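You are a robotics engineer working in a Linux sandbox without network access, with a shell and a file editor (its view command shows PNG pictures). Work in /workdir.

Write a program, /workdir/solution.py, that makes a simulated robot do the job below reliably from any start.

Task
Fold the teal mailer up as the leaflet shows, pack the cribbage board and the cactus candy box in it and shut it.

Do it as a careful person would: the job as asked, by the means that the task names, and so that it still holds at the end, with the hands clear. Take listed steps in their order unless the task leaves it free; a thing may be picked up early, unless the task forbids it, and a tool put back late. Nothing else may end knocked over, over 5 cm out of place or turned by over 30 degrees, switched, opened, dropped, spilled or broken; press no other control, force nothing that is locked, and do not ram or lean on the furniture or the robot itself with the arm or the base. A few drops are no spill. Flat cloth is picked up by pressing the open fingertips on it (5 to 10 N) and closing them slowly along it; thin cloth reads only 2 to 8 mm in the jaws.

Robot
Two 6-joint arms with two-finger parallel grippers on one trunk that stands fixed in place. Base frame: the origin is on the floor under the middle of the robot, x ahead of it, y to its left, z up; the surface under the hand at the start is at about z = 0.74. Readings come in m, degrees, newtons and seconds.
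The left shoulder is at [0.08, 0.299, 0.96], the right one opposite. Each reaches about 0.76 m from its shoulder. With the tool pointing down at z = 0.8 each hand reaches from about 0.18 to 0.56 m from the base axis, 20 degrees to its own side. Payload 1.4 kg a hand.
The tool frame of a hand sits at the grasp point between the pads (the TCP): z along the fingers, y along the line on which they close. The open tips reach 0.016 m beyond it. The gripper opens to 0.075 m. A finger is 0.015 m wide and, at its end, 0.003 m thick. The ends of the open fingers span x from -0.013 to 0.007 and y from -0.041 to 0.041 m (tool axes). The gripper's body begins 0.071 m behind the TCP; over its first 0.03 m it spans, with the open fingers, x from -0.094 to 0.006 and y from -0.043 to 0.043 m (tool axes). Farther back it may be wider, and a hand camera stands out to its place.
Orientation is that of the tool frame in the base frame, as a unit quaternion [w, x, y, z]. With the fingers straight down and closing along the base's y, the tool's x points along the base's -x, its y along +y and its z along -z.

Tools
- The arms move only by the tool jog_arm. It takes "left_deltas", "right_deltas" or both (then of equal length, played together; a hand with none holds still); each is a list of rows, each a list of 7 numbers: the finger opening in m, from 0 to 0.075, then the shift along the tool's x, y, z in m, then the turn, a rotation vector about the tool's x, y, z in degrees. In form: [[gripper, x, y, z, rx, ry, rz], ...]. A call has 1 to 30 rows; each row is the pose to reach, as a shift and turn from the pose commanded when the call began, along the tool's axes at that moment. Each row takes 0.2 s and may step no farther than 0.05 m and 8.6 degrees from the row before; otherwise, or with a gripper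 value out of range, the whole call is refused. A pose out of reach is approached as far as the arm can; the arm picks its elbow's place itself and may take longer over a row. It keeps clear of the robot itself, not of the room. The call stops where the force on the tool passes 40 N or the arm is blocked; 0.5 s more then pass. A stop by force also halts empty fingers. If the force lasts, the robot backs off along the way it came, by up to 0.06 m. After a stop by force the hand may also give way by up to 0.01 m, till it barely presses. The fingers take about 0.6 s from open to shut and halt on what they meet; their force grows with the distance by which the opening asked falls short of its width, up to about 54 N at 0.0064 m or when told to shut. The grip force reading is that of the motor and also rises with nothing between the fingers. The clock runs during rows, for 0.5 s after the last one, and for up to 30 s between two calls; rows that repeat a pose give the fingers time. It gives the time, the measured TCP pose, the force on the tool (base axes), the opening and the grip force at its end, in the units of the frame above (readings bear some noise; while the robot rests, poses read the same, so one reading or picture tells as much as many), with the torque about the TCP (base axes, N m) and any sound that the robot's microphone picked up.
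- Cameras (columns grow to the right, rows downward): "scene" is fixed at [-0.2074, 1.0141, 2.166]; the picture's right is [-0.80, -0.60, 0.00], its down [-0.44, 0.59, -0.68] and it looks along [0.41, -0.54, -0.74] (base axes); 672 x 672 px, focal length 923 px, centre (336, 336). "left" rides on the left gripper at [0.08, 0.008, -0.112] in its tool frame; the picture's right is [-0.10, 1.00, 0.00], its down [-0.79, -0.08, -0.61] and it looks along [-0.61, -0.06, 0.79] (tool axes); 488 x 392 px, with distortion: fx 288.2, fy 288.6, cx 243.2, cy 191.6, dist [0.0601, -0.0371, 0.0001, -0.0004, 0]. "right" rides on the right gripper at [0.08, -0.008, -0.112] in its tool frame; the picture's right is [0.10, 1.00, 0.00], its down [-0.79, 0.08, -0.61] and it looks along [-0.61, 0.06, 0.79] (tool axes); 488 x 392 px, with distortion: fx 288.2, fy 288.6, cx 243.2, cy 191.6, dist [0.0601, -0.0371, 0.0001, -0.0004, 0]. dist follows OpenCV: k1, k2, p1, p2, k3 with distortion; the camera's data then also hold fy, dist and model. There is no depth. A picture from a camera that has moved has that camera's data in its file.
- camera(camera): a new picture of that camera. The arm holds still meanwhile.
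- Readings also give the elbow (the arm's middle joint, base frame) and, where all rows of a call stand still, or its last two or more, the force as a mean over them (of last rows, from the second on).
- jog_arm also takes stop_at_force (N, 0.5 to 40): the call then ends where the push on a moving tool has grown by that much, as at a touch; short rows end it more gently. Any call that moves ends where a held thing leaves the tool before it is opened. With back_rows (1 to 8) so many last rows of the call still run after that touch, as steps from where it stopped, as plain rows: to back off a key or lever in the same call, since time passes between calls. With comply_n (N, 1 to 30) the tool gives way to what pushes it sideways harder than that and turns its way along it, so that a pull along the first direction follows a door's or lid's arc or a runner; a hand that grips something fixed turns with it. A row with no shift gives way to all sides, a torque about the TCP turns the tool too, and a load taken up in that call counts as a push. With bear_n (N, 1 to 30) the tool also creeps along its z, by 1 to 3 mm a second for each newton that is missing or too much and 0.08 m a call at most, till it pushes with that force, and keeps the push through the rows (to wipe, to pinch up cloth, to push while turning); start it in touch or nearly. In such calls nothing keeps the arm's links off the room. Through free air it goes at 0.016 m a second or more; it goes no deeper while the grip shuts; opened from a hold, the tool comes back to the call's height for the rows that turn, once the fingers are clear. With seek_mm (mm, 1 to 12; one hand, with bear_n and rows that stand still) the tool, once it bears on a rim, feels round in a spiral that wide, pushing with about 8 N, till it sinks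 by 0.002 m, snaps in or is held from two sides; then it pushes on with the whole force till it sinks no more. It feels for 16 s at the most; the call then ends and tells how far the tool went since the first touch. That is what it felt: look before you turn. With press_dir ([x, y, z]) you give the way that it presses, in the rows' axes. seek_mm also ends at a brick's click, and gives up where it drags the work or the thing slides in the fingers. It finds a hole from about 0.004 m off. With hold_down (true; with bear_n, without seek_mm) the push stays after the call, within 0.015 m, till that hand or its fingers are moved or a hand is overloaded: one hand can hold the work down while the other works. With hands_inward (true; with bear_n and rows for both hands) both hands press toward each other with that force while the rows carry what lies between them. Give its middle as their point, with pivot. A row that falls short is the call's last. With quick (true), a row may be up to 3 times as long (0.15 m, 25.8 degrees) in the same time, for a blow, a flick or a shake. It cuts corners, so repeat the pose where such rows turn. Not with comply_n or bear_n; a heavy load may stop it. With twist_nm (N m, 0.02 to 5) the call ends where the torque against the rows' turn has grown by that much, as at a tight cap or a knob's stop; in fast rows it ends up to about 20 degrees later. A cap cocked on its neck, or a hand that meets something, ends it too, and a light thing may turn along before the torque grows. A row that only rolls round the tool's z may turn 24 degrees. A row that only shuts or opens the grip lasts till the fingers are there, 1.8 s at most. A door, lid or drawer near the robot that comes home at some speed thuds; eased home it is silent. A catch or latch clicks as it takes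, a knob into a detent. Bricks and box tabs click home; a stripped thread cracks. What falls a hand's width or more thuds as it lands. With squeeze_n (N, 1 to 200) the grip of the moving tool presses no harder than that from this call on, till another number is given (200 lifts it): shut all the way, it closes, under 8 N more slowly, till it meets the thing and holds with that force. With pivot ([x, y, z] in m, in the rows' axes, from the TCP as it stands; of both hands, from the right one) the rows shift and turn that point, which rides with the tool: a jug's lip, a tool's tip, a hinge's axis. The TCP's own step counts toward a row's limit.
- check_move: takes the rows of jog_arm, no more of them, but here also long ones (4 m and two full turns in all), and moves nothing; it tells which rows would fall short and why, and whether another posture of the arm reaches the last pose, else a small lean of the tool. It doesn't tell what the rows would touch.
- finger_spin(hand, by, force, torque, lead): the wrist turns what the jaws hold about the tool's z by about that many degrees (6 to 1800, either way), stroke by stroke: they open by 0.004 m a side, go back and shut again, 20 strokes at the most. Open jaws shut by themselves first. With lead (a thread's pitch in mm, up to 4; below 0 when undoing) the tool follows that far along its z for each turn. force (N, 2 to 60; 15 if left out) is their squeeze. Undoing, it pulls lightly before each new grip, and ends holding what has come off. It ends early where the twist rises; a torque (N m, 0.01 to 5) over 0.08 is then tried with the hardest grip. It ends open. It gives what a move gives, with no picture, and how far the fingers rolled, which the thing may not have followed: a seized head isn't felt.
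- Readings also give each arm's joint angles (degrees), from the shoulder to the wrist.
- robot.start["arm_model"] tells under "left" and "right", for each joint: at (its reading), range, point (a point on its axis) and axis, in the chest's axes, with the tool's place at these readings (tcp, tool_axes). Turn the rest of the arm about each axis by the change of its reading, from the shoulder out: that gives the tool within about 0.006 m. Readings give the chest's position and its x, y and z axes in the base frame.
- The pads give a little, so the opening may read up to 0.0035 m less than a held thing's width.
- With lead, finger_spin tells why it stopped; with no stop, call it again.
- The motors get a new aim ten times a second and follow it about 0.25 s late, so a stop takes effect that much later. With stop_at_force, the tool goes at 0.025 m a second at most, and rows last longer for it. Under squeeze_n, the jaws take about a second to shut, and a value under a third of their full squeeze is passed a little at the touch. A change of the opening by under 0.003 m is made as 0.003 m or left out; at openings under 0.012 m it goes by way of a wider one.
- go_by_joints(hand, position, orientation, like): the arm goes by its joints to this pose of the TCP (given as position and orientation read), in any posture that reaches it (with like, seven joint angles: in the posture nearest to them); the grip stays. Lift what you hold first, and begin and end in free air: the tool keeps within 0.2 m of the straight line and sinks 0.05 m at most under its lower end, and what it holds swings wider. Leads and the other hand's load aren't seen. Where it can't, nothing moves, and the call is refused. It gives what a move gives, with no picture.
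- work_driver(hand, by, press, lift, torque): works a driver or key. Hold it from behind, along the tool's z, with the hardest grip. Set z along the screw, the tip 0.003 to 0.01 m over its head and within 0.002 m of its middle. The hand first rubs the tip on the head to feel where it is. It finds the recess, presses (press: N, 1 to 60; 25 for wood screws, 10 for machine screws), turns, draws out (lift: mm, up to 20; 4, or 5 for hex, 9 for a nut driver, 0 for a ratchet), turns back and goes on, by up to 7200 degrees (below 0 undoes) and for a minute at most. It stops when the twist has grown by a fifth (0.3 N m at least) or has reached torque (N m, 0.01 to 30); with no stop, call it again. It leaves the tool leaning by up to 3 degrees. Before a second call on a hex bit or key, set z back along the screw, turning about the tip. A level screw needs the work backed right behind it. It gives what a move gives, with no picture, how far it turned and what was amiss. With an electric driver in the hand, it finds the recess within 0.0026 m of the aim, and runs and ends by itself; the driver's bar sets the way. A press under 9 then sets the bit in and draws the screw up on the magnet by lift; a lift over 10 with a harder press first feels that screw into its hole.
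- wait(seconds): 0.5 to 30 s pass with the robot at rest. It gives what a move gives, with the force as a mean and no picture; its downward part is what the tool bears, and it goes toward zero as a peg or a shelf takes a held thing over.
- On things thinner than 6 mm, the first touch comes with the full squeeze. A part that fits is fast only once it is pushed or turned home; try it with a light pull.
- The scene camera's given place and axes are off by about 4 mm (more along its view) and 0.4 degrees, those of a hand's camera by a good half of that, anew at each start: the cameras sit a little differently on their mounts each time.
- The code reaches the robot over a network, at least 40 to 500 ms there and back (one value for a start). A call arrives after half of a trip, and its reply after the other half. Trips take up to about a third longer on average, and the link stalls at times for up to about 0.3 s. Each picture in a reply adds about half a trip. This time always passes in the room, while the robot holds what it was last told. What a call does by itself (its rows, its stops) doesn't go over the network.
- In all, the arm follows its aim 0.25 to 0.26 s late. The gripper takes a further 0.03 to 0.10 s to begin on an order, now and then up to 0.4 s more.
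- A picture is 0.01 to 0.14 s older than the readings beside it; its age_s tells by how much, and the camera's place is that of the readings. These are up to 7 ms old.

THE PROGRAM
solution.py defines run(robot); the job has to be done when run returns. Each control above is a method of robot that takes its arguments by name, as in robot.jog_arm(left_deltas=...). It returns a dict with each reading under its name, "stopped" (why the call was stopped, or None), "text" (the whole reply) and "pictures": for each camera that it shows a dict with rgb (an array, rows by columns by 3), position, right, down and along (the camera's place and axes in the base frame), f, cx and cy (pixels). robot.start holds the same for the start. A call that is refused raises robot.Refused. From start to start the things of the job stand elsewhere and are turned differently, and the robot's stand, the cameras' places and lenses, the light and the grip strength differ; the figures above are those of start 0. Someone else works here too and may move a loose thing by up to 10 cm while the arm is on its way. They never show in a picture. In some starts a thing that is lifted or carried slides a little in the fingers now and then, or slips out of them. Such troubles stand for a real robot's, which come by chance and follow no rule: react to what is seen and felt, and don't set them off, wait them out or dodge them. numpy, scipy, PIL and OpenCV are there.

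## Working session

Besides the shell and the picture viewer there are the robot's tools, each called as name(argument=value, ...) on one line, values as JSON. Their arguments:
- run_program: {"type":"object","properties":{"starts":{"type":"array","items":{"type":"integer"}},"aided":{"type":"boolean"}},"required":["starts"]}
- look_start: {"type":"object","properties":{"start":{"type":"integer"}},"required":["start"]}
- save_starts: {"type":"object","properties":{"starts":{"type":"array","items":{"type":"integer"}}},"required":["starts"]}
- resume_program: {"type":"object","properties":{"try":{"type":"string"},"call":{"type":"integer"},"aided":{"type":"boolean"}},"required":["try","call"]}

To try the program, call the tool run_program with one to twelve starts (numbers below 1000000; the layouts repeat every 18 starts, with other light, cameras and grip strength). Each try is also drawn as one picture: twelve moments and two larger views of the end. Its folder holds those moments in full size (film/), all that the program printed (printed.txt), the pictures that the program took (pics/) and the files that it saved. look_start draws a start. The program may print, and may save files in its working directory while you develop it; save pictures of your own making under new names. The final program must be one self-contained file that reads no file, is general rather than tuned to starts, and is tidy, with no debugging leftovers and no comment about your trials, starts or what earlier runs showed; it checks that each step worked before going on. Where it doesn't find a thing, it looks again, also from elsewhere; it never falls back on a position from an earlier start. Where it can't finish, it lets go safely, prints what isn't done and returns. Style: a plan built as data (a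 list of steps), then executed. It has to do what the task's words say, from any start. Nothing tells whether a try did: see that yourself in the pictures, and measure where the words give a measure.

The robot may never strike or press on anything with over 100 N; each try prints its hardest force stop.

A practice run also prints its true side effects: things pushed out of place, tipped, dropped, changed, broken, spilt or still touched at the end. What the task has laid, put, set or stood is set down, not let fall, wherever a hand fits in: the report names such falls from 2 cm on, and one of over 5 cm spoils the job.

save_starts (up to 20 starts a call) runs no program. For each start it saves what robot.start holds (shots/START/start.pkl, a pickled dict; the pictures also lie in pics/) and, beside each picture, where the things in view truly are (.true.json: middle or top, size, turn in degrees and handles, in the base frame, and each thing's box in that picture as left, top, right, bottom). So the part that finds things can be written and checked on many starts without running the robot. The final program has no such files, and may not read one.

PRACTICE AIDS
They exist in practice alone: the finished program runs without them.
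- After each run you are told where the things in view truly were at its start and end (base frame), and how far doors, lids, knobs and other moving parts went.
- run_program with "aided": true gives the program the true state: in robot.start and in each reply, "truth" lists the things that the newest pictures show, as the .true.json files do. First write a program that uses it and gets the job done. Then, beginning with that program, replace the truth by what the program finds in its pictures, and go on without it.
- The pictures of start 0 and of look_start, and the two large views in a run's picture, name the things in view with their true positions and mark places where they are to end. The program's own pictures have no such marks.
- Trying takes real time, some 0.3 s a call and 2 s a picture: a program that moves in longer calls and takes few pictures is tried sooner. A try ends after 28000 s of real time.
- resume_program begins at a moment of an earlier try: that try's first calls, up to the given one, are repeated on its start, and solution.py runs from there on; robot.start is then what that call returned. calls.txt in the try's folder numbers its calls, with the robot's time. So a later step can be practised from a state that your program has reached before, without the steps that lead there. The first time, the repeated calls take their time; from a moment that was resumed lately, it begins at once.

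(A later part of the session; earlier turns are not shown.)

```bash
cd /workdir && sed -n 1,305p src/p1.py | cut -c1-150 | grep -v '^$' | sed -n 1,270p; cat src/h_probe.py; cat sm; cat lg
```

```text
"""Folds a teal mailer, packs a cribbage board and a candy box in it and shuts it.
The job is the list PLAN at the end of the file. Each step has an action and a test of its result; a step is repeated
until the test holds. The cameras keep one estimate of the mailer's place, its crease angles and the arms' errors.
Lengths are in mm, angles in degrees (joints and the estimate: radians), forces in N. The mailer's frame has its
origin under the middle of the base, x to the right and y toward the lid; a crease is at 0 when flat and at 90 when
shut. A hand's frame is the tool frame moved to the fingertips.
"""
import re
from collections import namedtuple
from functools import lru_cache
import cv2
import numpy as np
from scipy.ndimage import map_coordinates
from scipy.optimize import minimize
from scipy.spatial.distance import cdist
from scipy.spatial.transform import Rotation
class Trouble(Exception):
    """Something did not go as planned; the step has to begin again."""
# ---------------------------------------------------------------------------------------------------------- geometry
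rad = np.radians
norm = np.linalg.norm
X, Y, Z = np.eye(3)
ROOM = np.eye(4)
TABLE = 740.0
def rot(vector):
    return cv2.Rodrigues(np.asarray(vector, float))[0]
def rotvec(matrix):
    return cv2.Rodrigues(matrix[:3, :3])[0].ravel()
def turn(axis, degrees):
    return rot(rad(degrees) * axis)
def frame(rotation=ROOM[:3, :3], point=(0, 0, 0)):
    result = ROOM.copy()
    result[:3, :3], result[:3, 3] = rotation, point
    return result
def shift(point):
    return frame(point=point)
def twist(values):
    return frame(rot(values[3:]), values[:3])
def inv(pose):
    return frame(pose[:3, :3].T, -pose[:3, :3].T @ pose[:3, 3])
def apply(pose, points):
    return np.asarray(points, float) @ pose[:3, :3].T + pose[:3, 3]
def unit(vectors):
    return vectors / (norm(vectors, axis=-1, keepdims=True) + 1e-12)
def blend(a, b, t):
    return frame(rot(t * rotvec(b @ inv(a))) @ a[:3, :3], (1 - t) * a[:3, 3] + t * b[:3, 3])
def apart(a, b):
    """Distance and angle between two poses."""
    return np.array([norm(a[:3, 3] - b[:3, 3]), np.degrees(norm(rotvec(b @ inv(a))))])
def wrap(degrees):
    return (degrees + 180) % 360 - 180
def lying(x, y, yaw, z=TABLE):
    return frame(turn(Z, yaw), (x, y, z))
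def place_of(pose):
    """x, y and yaw of a pose."""
    return np.array([pose[0, 3], pose[1, 3], np.degrees(np.arctan2(pose[1, 0], pose[0, 0]))])
def block(xs, ys, zs):
    return np.array([(x, y, z) for x in xs for y in ys for z in zs], float)
def rigid(axes):
    u, _, v = np.linalg.svd(np.array(axes, float).T)
    return u @ v
# -------------------------------------------------------------------------------------------------------- the mailer
CARD = 3.0
HALF_LENGTH, HALF_WIDTH, WALL = 88.3, 51.5, 63.1
RIM = HALF_WIDTH + WALL
HOLLOW = block((-78, 78), (-46, 46), (CARD, 55))
Panel = namedtuple('Panel', 'parent pivot axis outline normals limits')
def blank_panels():
    """The flat blank as a tree of convex panels, each hinged on its parent."""
    panels = {}
    def add(name, parent, pivot, axis, outline):
        outline = cv2.convexHull(np.float32(outline))[:, 0].astype(float)
        sides = np.roll(outline, -1, 0) - outline
        normals = unit(np.c_[sides[:, 1], -sides[:, 0]])
        panels[name] = Panel(parent, np.r_[pivot, CARD / 2], axis, outline, normals, (outline * normals).sum(1))
    def mirrored(half, signs):
        return np.r_[half, np.array(half) * signs]
    add('base', None, (0, 0), X, mirrored([(HALF_LENGTH, -HALF_WIDTH), (HALF_LENGTH, HALF_WIDTH)], (-1, 1)))
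    add('front', 'base', (0, -HALF_WIDTH), -X, mirrored([(85.5, -RIM), (85.5, -HALF_WIDTH)], (-1, 1)))
    add('back', 'base', (0, HALF_WIDTH), X, mirrored([(85.5, HALF_WIDTH), (85.5, RIM)], (-1, 1)))
    add('lid', 'back', (0, RIM), X, mirrored([(78.1, RIM), (78.1, 214.2)], (-1, 1)))
    add('flap', 'lid', (0, 214), X, mirrored([(72.6, 214), (72.5, 252), (66.4, 265.4), (53, 271.6)], (-1, 1)))
    ear = np.array([(85, 55), (128, 55), (132.4, 58.5), (132.4, 96.8), (107, 111.4), (85, 112.4)])
    wing = np.array([(77.3, 115.6), (97.9, 123.3), (118.5, 141.5), (131.2, 159.8), (131, 189.4), (77.3, 208.2)])
    for side, name in ((-1, 'left '), (1, 'right ')):
        for part, parent, pivot, outline in (
                ('front ear', 'front', 85, ear * (1, -1)),
                ('back ear', 'back', 85, ear),
                ('outer', 'base', HALF_LENGTH, mirrored([(HALF_LENGTH, 53.3), (152.3, 53.1)], (1, -1))),
                ('top', name + 'outer', 151.3, mirrored([(151.3, 48.8), (158.1, 48.8)], (1, -1))),
                ('inner', name + 'top', 158.1, mirrored([(158.1, 48.8), (219.5, 45.9)], (1, -1))),
                ('wing', 'lid', 77.3, wing)):
            add(name + part, parent, (side * pivot, 0), -side * Y, outline * (side, 1))
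    return panels
PANELS = blank_panels()
CREASES = list(PANELS)[1:]
def panel_frame(angles, name):
    """Where a panel lies in the mailer's frame; its own coordinates are those of the flat blank."""
    panel = PANELS[name]
    if panel.parent is None:
        return ROOM
    fold = turn(panel.axis, angles.get(name, 0))
    return panel_frame(angles, panel.parent) @ frame(fold, panel.pivot - fold @ panel.pivot)
def on_panel(angles, name, x, y, z=0):
    return apply(panel_frame(angles, name), (x, y, z))
def outside(panel, points):
    """How far points of a panel's plane lie outside its outline."""
    return (points[..., :2] @ panel.normals.T - panel.limits).max(-1)
def mailer_shape(angles):
    return [apply(panel_frame(angles, name), np.insert(panel.outline, 2, CARD / 2, 1))
            for name, panel in PANELS.items()]
def rides_on(name, crease):
    return name is not None and (name == crease or rides_on(PANELS[name].parent, crease))
def outline_samples(step=4):
    """Points on the cut edges and the creases, as rows: panel, x, y, outward normal, whether it is a crease."""
    rows = []
    def walk(name, corners, hole=False):
        panel = PANELS[name]
        for a, b in zip(corners, corners[1:]):
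            normal = unit(np.array([b[1] - a[1], a[0] - b[0]]))
            count = max(1, round(norm(b - a) / step))
            for p in a + np.outer((np.arange(count) + .5) / count, b - a):
                joins = [other for other in PANELS if outside(PANELS[other], p + 1.2 * normal) < 0]
                tab_or_notch = name == 'front' and abs(p[0]) < 12 or 'inner' in name and abs(p[1]) < 11
                if hole or panel.parent in joins or not (joins or tab_or_notch):
                    rows.append([list(PANELS).index(name), *p, *normal, panel.parent in joins])
    for name, panel in PANELS.items():
        walk(name, np.r_[panel.outline, panel.outline[:1]])
    for side in (-1, 1):
        walk('base', side * np.array([(79.2, -11), (79.2, 11), (84, 11), (84, -11), (79.2, -11)]), hole=True)
    walk('front', np.array([(10 * np.cos(a), 10 * np.sin(a) - RIM) for a in rad(np.linspace(160, 20, 7))]), hole=True)
    return np.array(rows)
OUTLINE = outline_samples()
RIDES = np.array([[rides_on(name, crease) for crease in CREASES] for name in PANELS])
# ---------------------------------------------------------------------------------------------------------- the robot
TIP = shift(16 * Z)
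SHELF = block((-140, 160), (-450, 450), (818, 893))
class Arm:
    """Kinematics of one arm, up to its fingertips."""
    JOINTS = [0, 1, 3, 4, 5, 6]
    WEIGHT = np.array([1, 1, 1, 200, 200, 200])
    def __init__(self, start, name):
        model = start['arm_model'][name]
        chest = frame(rigid(start['chest axes']), 1000 * np.array(start['chest position']))
        self.zero = rad(model['at'])[self.JOINTS]
        self.low, self.high = rad(model['range'])[self.JOINTS].T
        self.points = apply(chest, 1000 * np.array(model['point'])[self.JOINTS])
        self.axes = unit(np.array(model['axis'])[self.JOINTS]) @ chest[:3, :3].T
        self.tip = chest @ frame(rigid(model['tool_axes']), 1000 * np.array(model['tcp'])) @ TIP
    def chain(self, q):
        """The fingertips' pose, and a point and the axis of each joint."""
        pose, points, axes = ROOM, [], []
        for point, axis, angle in zip(self.points, self.axes, q - self.zero):
            points.append(apply(pose, point))
            axes.append(pose[:3, :3] @ axis)
            swing = rot(axis * angle)
            pose = pose @ frame(swing, point - swing @ point)
        return pose @ self.tip, np.array(points), np.array(axes)
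    def forward(self, q):
        return self.chain(q)[0]
    def jacobian(self, q, at=(0, 0, 0)):
        pose, points, axes = self.chain(q)
        return pose, np.r_[np.cross(axes, apply(pose, at) - points).T, axes.T]
    def solve(self, goal, q=None):
        """Joint angles for a pose, and by how much they miss it."""
        if q is None:
            wrist = apply(goal, -186 * Z) - self.points[0]
            q = np.r_[np.arctan2(wrist[1], wrist[0]) * self.axes[0, 2], rad([35, 90, 50, 90, 0])]
        for _ in range(30):
            pose, jacobian = self.jacobian(q)
            error = np.r_[goal[:3, 3] - pose[:3, 3], rotvec(goal @ inv(pose))] * self.WEIGHT
            jacobian *= self.WEIGHT[:, None]
            step = np.linalg.solve(jacobian.T @ jacobian + 10 * np.eye(6), jacobian.T @ error)
            last, q = q, np.clip(q + step * min(1, .4 / (abs(step).max() + 1e-12)), self.low, self.high)
            if abs(q - last).max() < 1e-4:
                break
        return q, norm(error)
    def links(self, q):
        """Upper arm, forearm and wrist as balls: rows of x, y, z, radius."""
        _, p, axes = self.chain(q)
        up = unit(np.cross(axes[2], p[3] - p[2]))
        motor = axes[4] * np.sign(axes[4] @ (p[4] - p[5]))
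        rods = ((p[1], p[2], 45, 8), (p[2] - 50 * up, p[3], 40, 9), (p[3] - 15 * axes[3], p[3] + 15 * axes[3], 42, 2),
                (p[4] + 15 * motor, p[4] + 35 * motor, 40, 2))
        return np.concatenate([np.insert(np.linspace(a, b, count), 3, radius, 1) for a, b, radius, count in rods])
def hand_shape(side, gap):
    """Fingers, rail, body and camera as convex pieces in the hand's frame."""
    sections = ((0, -7, 3), (-25, -20, 6), (-50, -48, 13), (-72, -92, 26), (-86, -92, 26))
    pieces = [np.concatenate([block((x, 7), (way * gap / 2, way * (gap / 2 + thick)), [z]) for z, x, thick in pair])
              for way in (-1, 1) for pair in zip(sections, sections[1:])]
    ring = 32 * np.exp(1j * np.arange(8) * np.pi / 4)
    body = np.array([(p.real - 44, p.imag, z) for p in ring for z in (-100, -215)])
    y = -8 * side
    return pieces + [block((-94, 6), (-43, 43), (-87, -108)), body, block((-20, 80), (y - 5, y + 5), (-130, -140)),
                     block((66, 98), (y - 15, y + 15), (-122, -152))]
@lru_cache(None)
def hand_cloud(side, gap):
    """Points all over the hand, about 12 mm apart."""
    points = np.concatenate([(piece[:, None] * t + piece * (1 - t)).reshape(-1, 3)
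                             for t in (0, .5, .33, .17) for piece in hand_shape(side, gap)])
    return points[np.unique(np.round(points / 16), axis=0, return_index=True)[1]]
def aim(camera, lean_x=0, lean_y=0):
    """A hand's orientation: fingers down, its camera toward that azimuth, its top leaning toward +x and +y."""
    return rot(rad([-lean_y, lean_x, 0])) @ turn(Z, camera) @ np.diag([1., -1, -1])
def put(point, orientation, spot=(0, 0, 0)):
    """The hand's pose that has its `spot` at `point`."""
    return frame(orientation, point) @ shift(-np.asarray(spot, float))
def drawn_back(pose, distance):
    return pose @ shift(-distance * Z)
def corner(orientation, direction):
    """The spot of the shut fingertips that leads in a direction."""
    return np.clip(orientation.T @ direction / .15, -1, 1) * (7, 3, 0)
def touch(point, orientation, direction):
    return put(point, orientation, corner(orientation, direction))
def _probe(job, hand, poses, tag):
    steps = [TIP @ inv(hand.sent) @ p @ inv(TIP) for p in poses]
    rows = [np.r_[0, s[:3, 3] / 1000, np.degrees(rotvec(s))].tolist() for s in steps]
    try: r = job.robot.check_move(**{hand.name + '_deltas': rows})
    except Exception as e: return _log(f'{tag} refused {e}')
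    if not _S.get('shown1'): _log(r['text'][:700]); _S['shown1'] = 1
    m = re.search(r'row (\d+): ([^;]*); short by ([\d.]+) m', r['text'])
    if not m: return _log(f'{tag} free ' + r['text'][:80])
    k = int(m.group(1)) - 1; q = hand.arm.solve(poses[k])[0]
    b = np.r_[np.insert(apply(poses[k], hand_cloud(hand.side, 0)), 3, 2, 1), hand.arm.links(q)[8:]]
    o = hand.other; ob = np.r_[np.insert(apply(o.sent, hand_cloud(o.side, 0)), 3, 2, 1), o.arm.links(o.arm.solve(o.sent, o.joints())[0])[8:]]
    sh = norm(np.maximum(np.maximum(SHELF.min(0) - b[:, :3], b[:, :3] - SHELF.max(0)), 0), axis=1) - b[:, 3]
    D = cdist(b[:, :3], ob[:, :3]) - b[:, 3:] - ob[:, 3]; i, j = np.unravel_index(D.argmin(), D.shape)
    _log(f"{tag} row {k} {m.group(2)[-16:]} short {m.group(3)} tip{_f(poses[k][:3, 3])} shelf {sh.min():.0f} at{_f(b[sh.argmin()])} room {job.room.clearance(b):.0f} other {D.min():.0f} {_f(apply(inv(poses[k]), b[i, :3]))}{_f(apply(inv(o.sent), ob[j, :3]))}")
def _hook(job):
    h = job.right
    job.send(*((e, [(e.sent, 0)] * 4, False) for e in job.hands.values()))
    h.gap = job.left.gap = 0
    job.left.travel(put((330, 520, 950), aim(180)), 0, ROOM)
    for y in (-300, -100, 0, 100, 160):
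        for az, lx, z in ((190, 0, 740), (190, -10, 720), (0, 0, 740), (90, 0, 740), (180, 0, 830), (90, -40, 780)):
            if lx == -40 and y not in (-100, 0): continue
            ly = -20 * (y > 50)
            _probe(job, h, [put((x, y, z), aim(az, lx, ly)) for x in range(380, 200, -6)], f'y{y} az{az} lx{lx} z{z}')
    for laz, ll in ((180, 0), (90, 0), (270, 30)):
        job.left.travel(put((400, 60, 880), aim(laz, 0, ll)), 0, ROOM)
        for az, l, z in ((180, 0, 880), (270, 0, 880), (90, 0, 880), (270, -30, 860), (180, 0, 800)):
            _probe(job, h, [put((400, y, z), aim(az, 0, l)) for y in np.r_[-300, -230:60:10]], f'L{laz}/{ll} R{az}/{l}/{z}')
DEV['hook'] = _hook
#!/usr/bin/env python3
import sys,glob,re
for d in sorted(glob.glob(f'/workdir/runs/{sys.argv[1]}*'),key=lambda d:(d.split('_')[0],int(d.split('start')[1]))):
    L=open(d+'/log.txt').read().splitlines(); out=[]; n=0; last=None; bad=0
    for l in L:
        m=re.match(r'\s+(\d+) ',l)
        if m: n=int(m.group(1))
        if l.startswith('=='):
            name=l[3:].split(' |')[0]; c=re.search(r'call (\d+)',l).group(1)
            sh=''.join(w[0] if w not in('left','right') else w[0].upper() for w in name.replace("lid's",'').split() if w not in('the','in','over','home'))
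            out.append(f'{sh}{c}' if sh!=last else f'+{c}'); last=sh
        elif 'TROUBLE' in l: out.append(f'[!{n} {l.split("TROUBLE ")[1][:70]}]')
        elif l.startswith('#   ') and not any(l[4:40] in o for o in out[-1:]): out.append(f'[r!{n} {l[4:70]}]')
        elif 'BAD' in l: out.append(f'b{n}')
        elif "'heard'" in l: out.append('<'+re.search(r"'heard': '([^']*)'",l).group(1)+f'{n}>')
        elif 'Traceback' in l: out.append('CRASH '+L[-3][:150])
    t=[l for l in L if l.startswith('==')][-1]
    print(d.split('/')[-1],re.search(r't=\d+ real=\d+ cpu=\d+',t).group(0),' '.join(out))
#!/bin/bash
# lg RUN [from-call [to-call]] : compact log
f=$(ls -d /workdir/runs/$1* | tail -1)/log.txt
awk -v a=${2:-0} -v b=${3:-99999} '{ if ($1 ~ /^[0-9]+$/) n=$1; if (n>=a && n<=b) print }' $f | grep -v '^# [a-z]' | sed -E "s/ (lfe|lbe|rfe|rbe|lo|ro)=(89|90|91)( |$)/ /g; s/ (lfe|lbe|rfe|rbe|lo|ro)=(89|90|91)( |$)/ /g; s/ (lt|rt)=8[3-6](\(8[0-9]\))? (li|ri)=9[3-5](\(9[0-9]\))?//g; s/:[0-9]+ \|/ |/; s/-0([] ])/0\1/g; s/^  //" | cut -c1-${W:-190}
```

```bash
cd /workdir && ./sm 106; grep -n -i "reach" runs/106_start10/log.txt | head -8 | cut -c1-420; grep -n -i "reach" runs/106_start5/log.txt | head -4 | cut -c1-420; cat src/build.py; cat src/dev*.py | head -150
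```

```text
106_start0 t=1180 real=1079 cpu=122 fmai0 pcba13 +23 sbip35 lfw47 +66 +78 +92 rfw104 mfwsu116 rbw131 +155 mbwsu179 fRbe194 fRfe216 rRsw232 pRt281 <click285> fLbe288 fLfe317 rLsw333 b352 <click360> pcb365 b382 +392 b401 fLw411 fRw432 btf461 sl485 E507
106_start1 t=867 real=853 cpu=113 fmai0 pcba13 sbip25 lfw38 +58 +71 +84 rfw96 mfwsu108 rbw123 +147 mbwsu171 fRbe186 fRfe208 rRsw224 pRt269 <click273> fLbe276 fLfe305 rLsw321 <click346> pcb352 b369 +379 b388 fLw398 fRw419 [!436 the right hand cannot reach] +445 [!454 the right hand cannot reach] +463 [!472 the right hand cannot reach] E485
106_start2 t=964 real=962 cpu=125 fmai0 pcba13 sbip25 +38 lfw49 +69 +81 rfw93 [!97 a move was stopped: stopped in row 3 (left hand): the force on the too] lfw106 rfw122 mfwsu134 rbw150 mbwsu174 fRbe189 fRfe211 rRsw227 pRt277 rRsw289 pRt313 <click317> fLbe320 fLfe349 rLsw365 <click388> pcb394 +419 b428 fLw438 fRw459 btf488 sl512 E534
106_start3 t=996 real=919 cpu=126 fmai0 pcba13 +25 sbip37 +51 +62 lfw73 +93 +108 +120 +132 +145 rfw157 mfwsu169 rbw184 mbwsu208 fRbe224 fRfe246 rRsw262 pRt307 <click311> fLbe314 fLfe343 rLsw359 <click382> pcb387 +412 [!422 the candy box is not in the hand] pcba431 pcb443 b452 fLw462 fRw483 [!500 the right hand cannot reach] +509 [!518 the right hand cannot reach] +527 [!536 the right hand cannot reach]
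106_start5 t=821 real=748 cpu=77 fmai0 pcba13 +25 sbip37 +50 +61 +72 lfw83 +103 +115 +127 +140 rfw152 mfwsu164 rbw179 mbwsu203 fRbe218 fRfe240 rRsw256 pRt302 <click306> fLbe309 fLfe338 rLsw354 pLt386 [!389 a move was stopped: out of reach] +392 [!393 a move was stopped: out of reach] +396 [!397 a move was stopped: out of reach] +400 [!401 a move was stopped: out of reach]
106_start10 t=101 real=65 cpu=11 fmai0 pcba13 +25 sbip37 [!46 a move was stopped: out of reach] +58 [!59 a move was stopped: out of reach] +62 [!63 a move was stopped: out of reach] +66 [!67 a move was stopped: out of reach]
49:    ! {'right hand out of reach, approached as far as the arm can': "row 18 (row 18: the arm would meet the robot's body; short by 0.006 m and 1.0 degrees)"}
51:  TROUBLE a move was stopped: out of reach
52:#   a move was stopped: out of reach
56:    ! {'right hand out of reach, approached as far as the arm can': "row 1 (row 1: the arm would meet the robot's body; short by 0.008 m and 1.0 degrees)"}
58:#   a move was stopped: out of reach
62:    ! {'right hand out of reach, approached as far as the arm can': "row 1 (row 1: the arm would meet the robot's body; short by 0.009 m and 1.0 degrees)"}
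64:#   a move was stopped: out of reach
68:    ! {'right hand out of reach, approached as far as the arm can': "row 1 (row 1: the arm would meet the robot's body; short by 0.009 m and 1.0 degrees)"}
429:    ! {'left hand out of reach, approached as far as the arm can': 'row 1 (row 1: the arm would meet the other arm; short by 0.01 m and 0.0 degrees)'}
431:  TROUBLE a move was stopped: out of reach
432:#   a move was stopped: out of reach
433:    ! {'left hand out of reach, approached as far as the arm can': 'row 1 (row 1: the arm would meet the other arm; short by 0.008 m and 1.0 degrees)'}
import sys
s=''.join(open(f'/workdir/src/p{k}.py').read() for k in(1,2,3,4,5))
if sys.argv[1:]:
    s+=open('/workdir/src/devwrap.py').read()
    if len(sys.argv)>2: s+=f'DEV.update({sys.argv[2]})\n'
    if len(sys.argv)>3: s+=open(sys.argv[3]).read()
compile(s,'solution.py','exec'); open('/workdir/solution.py','w').write(s); print(len(s.splitlines()),'lines')


# ======================================================================================== DEV WRAPPER (never in the final)
import os as _os, pickle as _pk, sys as _sys, glob as _glob, time as _time, traceback as _tb, copy as _copy
np.set_printoptions(precision=1, suppress=True, linewidth=220)
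DEV = dict(stop=None, verbose=True, views=True, hook=None)
_S = dict(truth={}, n=0, shown={}, log=None, M=None, nview=0)
_TN = {'front': 'front wall', 'back': 'back wall', 'lid': 'lid', 'flap': 'tuck flap'}
for _s in ('left ', 'right '):
    _TN.update({_s + a: _s + b for a, b in (('front ear', 'front ear'), ('back ear', 'back ear'), ('outer', 'outer wall'),
                                            ('top', 'wall top'), ('inner', 'inner wall'), ('wing', 'lid wing'))})
_SH = {c: ''.join(w[0] for w in c.split()) if ' ' in c else c[:2] for c in CREASES}
def _f(v, k=0): return '[' + ' '.join(f'{a:.{k}f}' for a in v) + ']'
def _log(t):
    _S['log'].write(t + '\n'); _S['log'].flush()
def _ta(): return {c: _S['truth']['teal mailer ' + n]['now'] for c, n in _TN.items() if 'teal mailer ' + n in _S['truth']}
def _tp(n):
    t = _S['truth'].get(n)
    return None if t is None else np.r_[1000 * np.array(t['centre'][:2]), t['yaw']]
def _state(job):
    t = _tp('teal mailer'); o = 'box' + _f(place_of(job.box))
    if t is not None:
        d = place_of(job.box) - t; d[2] = wrap(2 * d[2]) / 2; o += ' err' + _f(d)
    ta = _ta()
    return o + ' ' + ' '.join(f"{_SH[c]}={a:.0f}" + (f"({ta[c]:.0f})" if c in ta and abs(ta[c] - a) > 2.5 else '') for c, a in job.angles.items() if abs(a) > 2 or abs(ta.get(c, 0)) > 2)
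def _caller():
    f = _sys._getframe(2)
    while f.f_code.co_name in ('go', 'send', 'call', '_send', '_call', 'follow', 'travel', 'look', '_look', 'run', '<genexpr>', '<listcomp>', 'view', '_view', '_inspect', 'inspect', '<lambda>'): f = f.f_back
    return f'{f.f_code.co_name}:{f.f_lineno}'
_call0, _send0, _view0, _take0, _insp0, _item0, _best0, _fit0 = Job.call, Job.send, Job.view, Job.take_in, Job.inspect, Job.find_item, Job.best_place, Job.fit
def _call(job, tool, **k):
    _S['n'] += 1
    r = _call0(job, tool, **k)
    for t in r.get('truth', []): _S['truth'][t['name']] = t
    ex = {a: b for a, b in r.items() if not a.startswith(('left_', 'right_', 'chest')) and a not in ('text', 'time', 'truth', 'pictures') and b and 'joints allow' not in a and 'stops so far' not in a}
    if ex: _log(f"    ! {str(ex)[:260]}")
    return r
def _send(job, *plans):
    rec = {}
    for hand, rows, learn in plans:
        q = hand.joints(); qs = []
        for pose, _ in [(hand.sent, 0)] + rows: q = hand.arm.solve(pose, q)[0]; qs.append(q)
        rec[hand] = dict(side=hand.side, n=_S['n'], cmd=np.array(qs), q0=hand.joints(), target=hand.target, heading=hand.heading, sag=hand.sag, snag=hand.snag, learn=learn, force=hand.force, grip=bool(hand.grip), load=bool(hand.load), who=_caller())
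    try:
        _send0(job, *plans)
        with open('moves.pkl', 'ab') as f:
            for hand, r in rec.items(): _pk.dump(dict(r, q=hand.joints(), n1=_S['n'], F=job.reading[hand.name + '_wrist_force'], T=job.reading[hand.name + '_torque']), f)
    finally:
        o = f"  {_S['n']} {_caller()}"
        for hand, _, _ in plans:
            p = hand.point(hand.contact); e = p - apply(hand.goal(), hand.contact)
            o += f" |{hand.name[0]}{_f(p)} e{_f(e)} F{_f(job.box[:3, :3].T @ job.reading[hand.name + '_wrist_force'])}"
            if hand.opening > 1 or hand.gap: o += f" g{hand.opening:.1f}/{job.reading[hand.name + '_finger_force']:.0f}"
            if hand.joint_margin(hand.joints()) < 3: o += ' Q' + _f(np.degrees(hand.joints()))
        t = _tp('teal mailer')
        if t is not None:
            t = np.r_[t, _S['truth']['teal mailer']['tilt']]
            if _S['M'] is None or (abs(t - _S['M']) > 2.5).any(): o += ' M' + _f(t); _S['M'] = t
        ch = {c: a for c, a in _ta().items() if abs(a - _S['shown'].get(c, 0)) > 2.5}; _S['shown'].update(ch)
        _log(o + ' ' + ' '.join(f'{_SH[c]}={a:.0f}' for c, a in ch.items()))
def _view(job, hand=None, reply=None):
    v = _view0(job, hand, reply); v.n = _S['n']; return v
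def _dump(job, kind, views, **k):
    if not DEV['views']: return
    _S['nview'] += 1; vs = []
    for v in views:
        v = _copy.copy(v); v.rgb = np.uint8(v.rgb); v.hand = v.hand and v.hand.side; vs.append(v.__dict__)
    _os.makedirs('looks', exist_ok=True)
    with open(f"looks/{_S['n']:03d}_{kind}.pkl", 'wb') as f: _pk.dump(dict(job=_pack(job), views=vs, truth=dict(_S['truth']), **k), f)
def _fit(job, views, est):
    r = _fit0(job, views, est); _S['fit'] = r[1:]; _S.setdefault('fits', []).append(r); return r
def _take(job, *views):
    before = [h.point() for h in job.hands.values()]
    if len(views) == 1: _dump(job, 'look', views)
    ok = _take0(job, *views)
    d = ' '.join(h.name[0] + _f(h.point() - b) for h, b in zip(job.hands.values(), before) if any(v.hand is h for v in views))
    _log(f"  {_S['n']} LOOK {''.join(v.hand.name[0] if v.hand else 's' for v in views)} {'' if ok else 'BAD '}{_S['fit'][0]:.0f}/{_S['fit'][1]:.0f} {d} {_state(job)}")
    return ok
def _inspect(job, hands, *outs):
    _S['fits'] = []; seen = []
    def v(job, hand=None, reply=None):
        seen.append(_view(job, hand, reply))
        if len(seen) == len(hands): _dump(job, 'inspect', seen, outcomes=outs)
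        return seen[-1]
    Job.view = v
    try: _insp0(job, hands, *outs)
    finally:
        Job.view = _view
        _log('    inspect ' + ' | '.join(' '.join(f'{_SH[c]}{b[0]:.0f}>{r[0].angles[c]:.0f}' for c, b in o.items()) + f' {r[1]:.0f}/{r[2]:.0f}' for o, r in zip(outs, _S['fits'])))
def _item(job, item, views, floor=TABLE):
    _dump(job, 'item' + item.name[1], views[-4:], name=item.name, floor=floor)
    ok = _item0(job, item, views, floor); t = _tp('cribbage board' if 'board' in item.name else 'cactus candy box')
    o = f"  {_S['n']} ITEM {item.name[:5]} {len(views)}v " + (_f(item.place) if ok else 'NOT FOUND')
    if t is not None:
        d = (item.place if ok else 0) - t; d[2] = wrap(2 * d[2]) / 2; o += ' err' + _f(d)
    _log(o); return ok
def _best(job, usual, stages, supports=()):
    p = _best0(job, usual, stages, supports)
    if _caller().split(':')[0] != 'pinch_place': _log(f'    place {_f(p)} usual {usual} strain {job.strain(lying(*p), stages):.2f}')
    return p
Job.call, Job.send, Job.view, Job.take_in, Job.inspect, Job.find_item, Job.best_place, Job.fit = _call, _send, _view, _take, _inspect, _item, _best, _fit
def _pack(job):
    h = {s: {k: (tuple(v) if k == 'grip' and v else (v[0].name, v[1]) if k == 'load' and v else v) for k, v in hand.__dict__.items() if k not in ('job', 'arm')} for s, hand in job.hands.items()}
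    return _copy.deepcopy(dict(hands=h, arms={s: hand.arm.__dict__ for s, hand in job.hands.items()}, est=job.estimate.__dict__, room=job.room.__dict__, done=job.done, n=_S['n'], truth=_S['truth'],
                items={n: {k: v for k, v in i.__dict__.items() if k != 'colour'} for n, i in job.items.items()},
                reading={k: v for k, v in job.reading.items() if k not in ('pictures', 'arm_model', 'truth')}))
def _unpack(d, robot):
    class R: start = _pk.load(open('/workdir/shots/0/start.pkl', 'rb'))
    job = Job(R); job.robot = robot; job.reading = d['reading']; job.done = d['done']
    job.estimate.__dict__.update(d['est']); job.room.__dict__.update(d['room'])
    for n, i in d['items'].items(): job.items[n].__dict__.update(i)
    for s, h in d['hands'].items():
        hand = job.hands[s]; hand.__dict__.update(h); hand.arm.__dict__.update(d['arms'][s])
        if hand.grip: hand.grip = Grip(*hand.grip)
        if hand.load: hand.load = job.items[hand.load[0]], hand.load[1]
    _S['n'] = d['n']; _S['truth'] = d['truth']
    return job
def _key(r): return np.r_[r['time'], r['left_joint angles'], r['right_joint angles']]
class _Stop(BaseException): pass
def ckpt(job, name):
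    _os.makedirs('/workdir/ck2', exist_ok=True)
    with open(f"/workdir/ck2/{job.reading['time']:08.1f}_{_os.getpid()}_{int(_time.time())}.pkl", 'wb') as f: _pk.dump(_pack(job), f)
    _log(f"== {name} | call {_S['n']} t={job.reading['time']:.0f} real={_time.time() - _S['t0']:.0f} cpu={_time.process_time():.0f} | {_state(job)}")
def _wrap(step):
    def action(job):
        ckpt(job, step.name)
        if DEV['stop'] and DEV['stop'] in step.name: raise _Stop
        try: step.action(job)
        except Trouble as t:
            _log(f'  TROUBLE {t}')
            _S['troubles'] = _S.get('troubles', 0) + 1
            if _S['troubles'] >= DEV.get('halt', 99): raise _Stop
            raise
    return step._replace(action=action)
PLAN = [_wrap(s) for s in PLAN]
_print = print
def print(*a): _log('# ' + ' '.join(map(str, a)))
def run(robot):
    _S['log'] = open('log.txt', 'w'); _S['t0'] = _time.time()
    if robot.start['time'] > 1:
        t = robot.start['time']; fs = [f for f in _glob.glob('/workdir/ck2/*.pkl') if abs(float(_os.path.basename(f).split('_')[0]) - t) < 3]
        ds = [_pk.load(open(f, 'rb')) for f in sorted(fs, key=_os.path.getmtime)]
        d = min(ds, key=lambda d: abs(_key(d['reading']) - _key(robot.start)).sum())
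        _log(f"resumed at {d['n']} mismatch {abs(_key(d['reading']) - _key(robot.start)).sum():.1f}"); job = _unpack(d, robot)
    else:
        job = Job(robot)
        for t in robot.start.get('truth', []): _S['truth'][t['name']] = t
    try:
        if DEV['hook']: DEV['hook'](job); ckpt(job, 'hook done')
        else:
```

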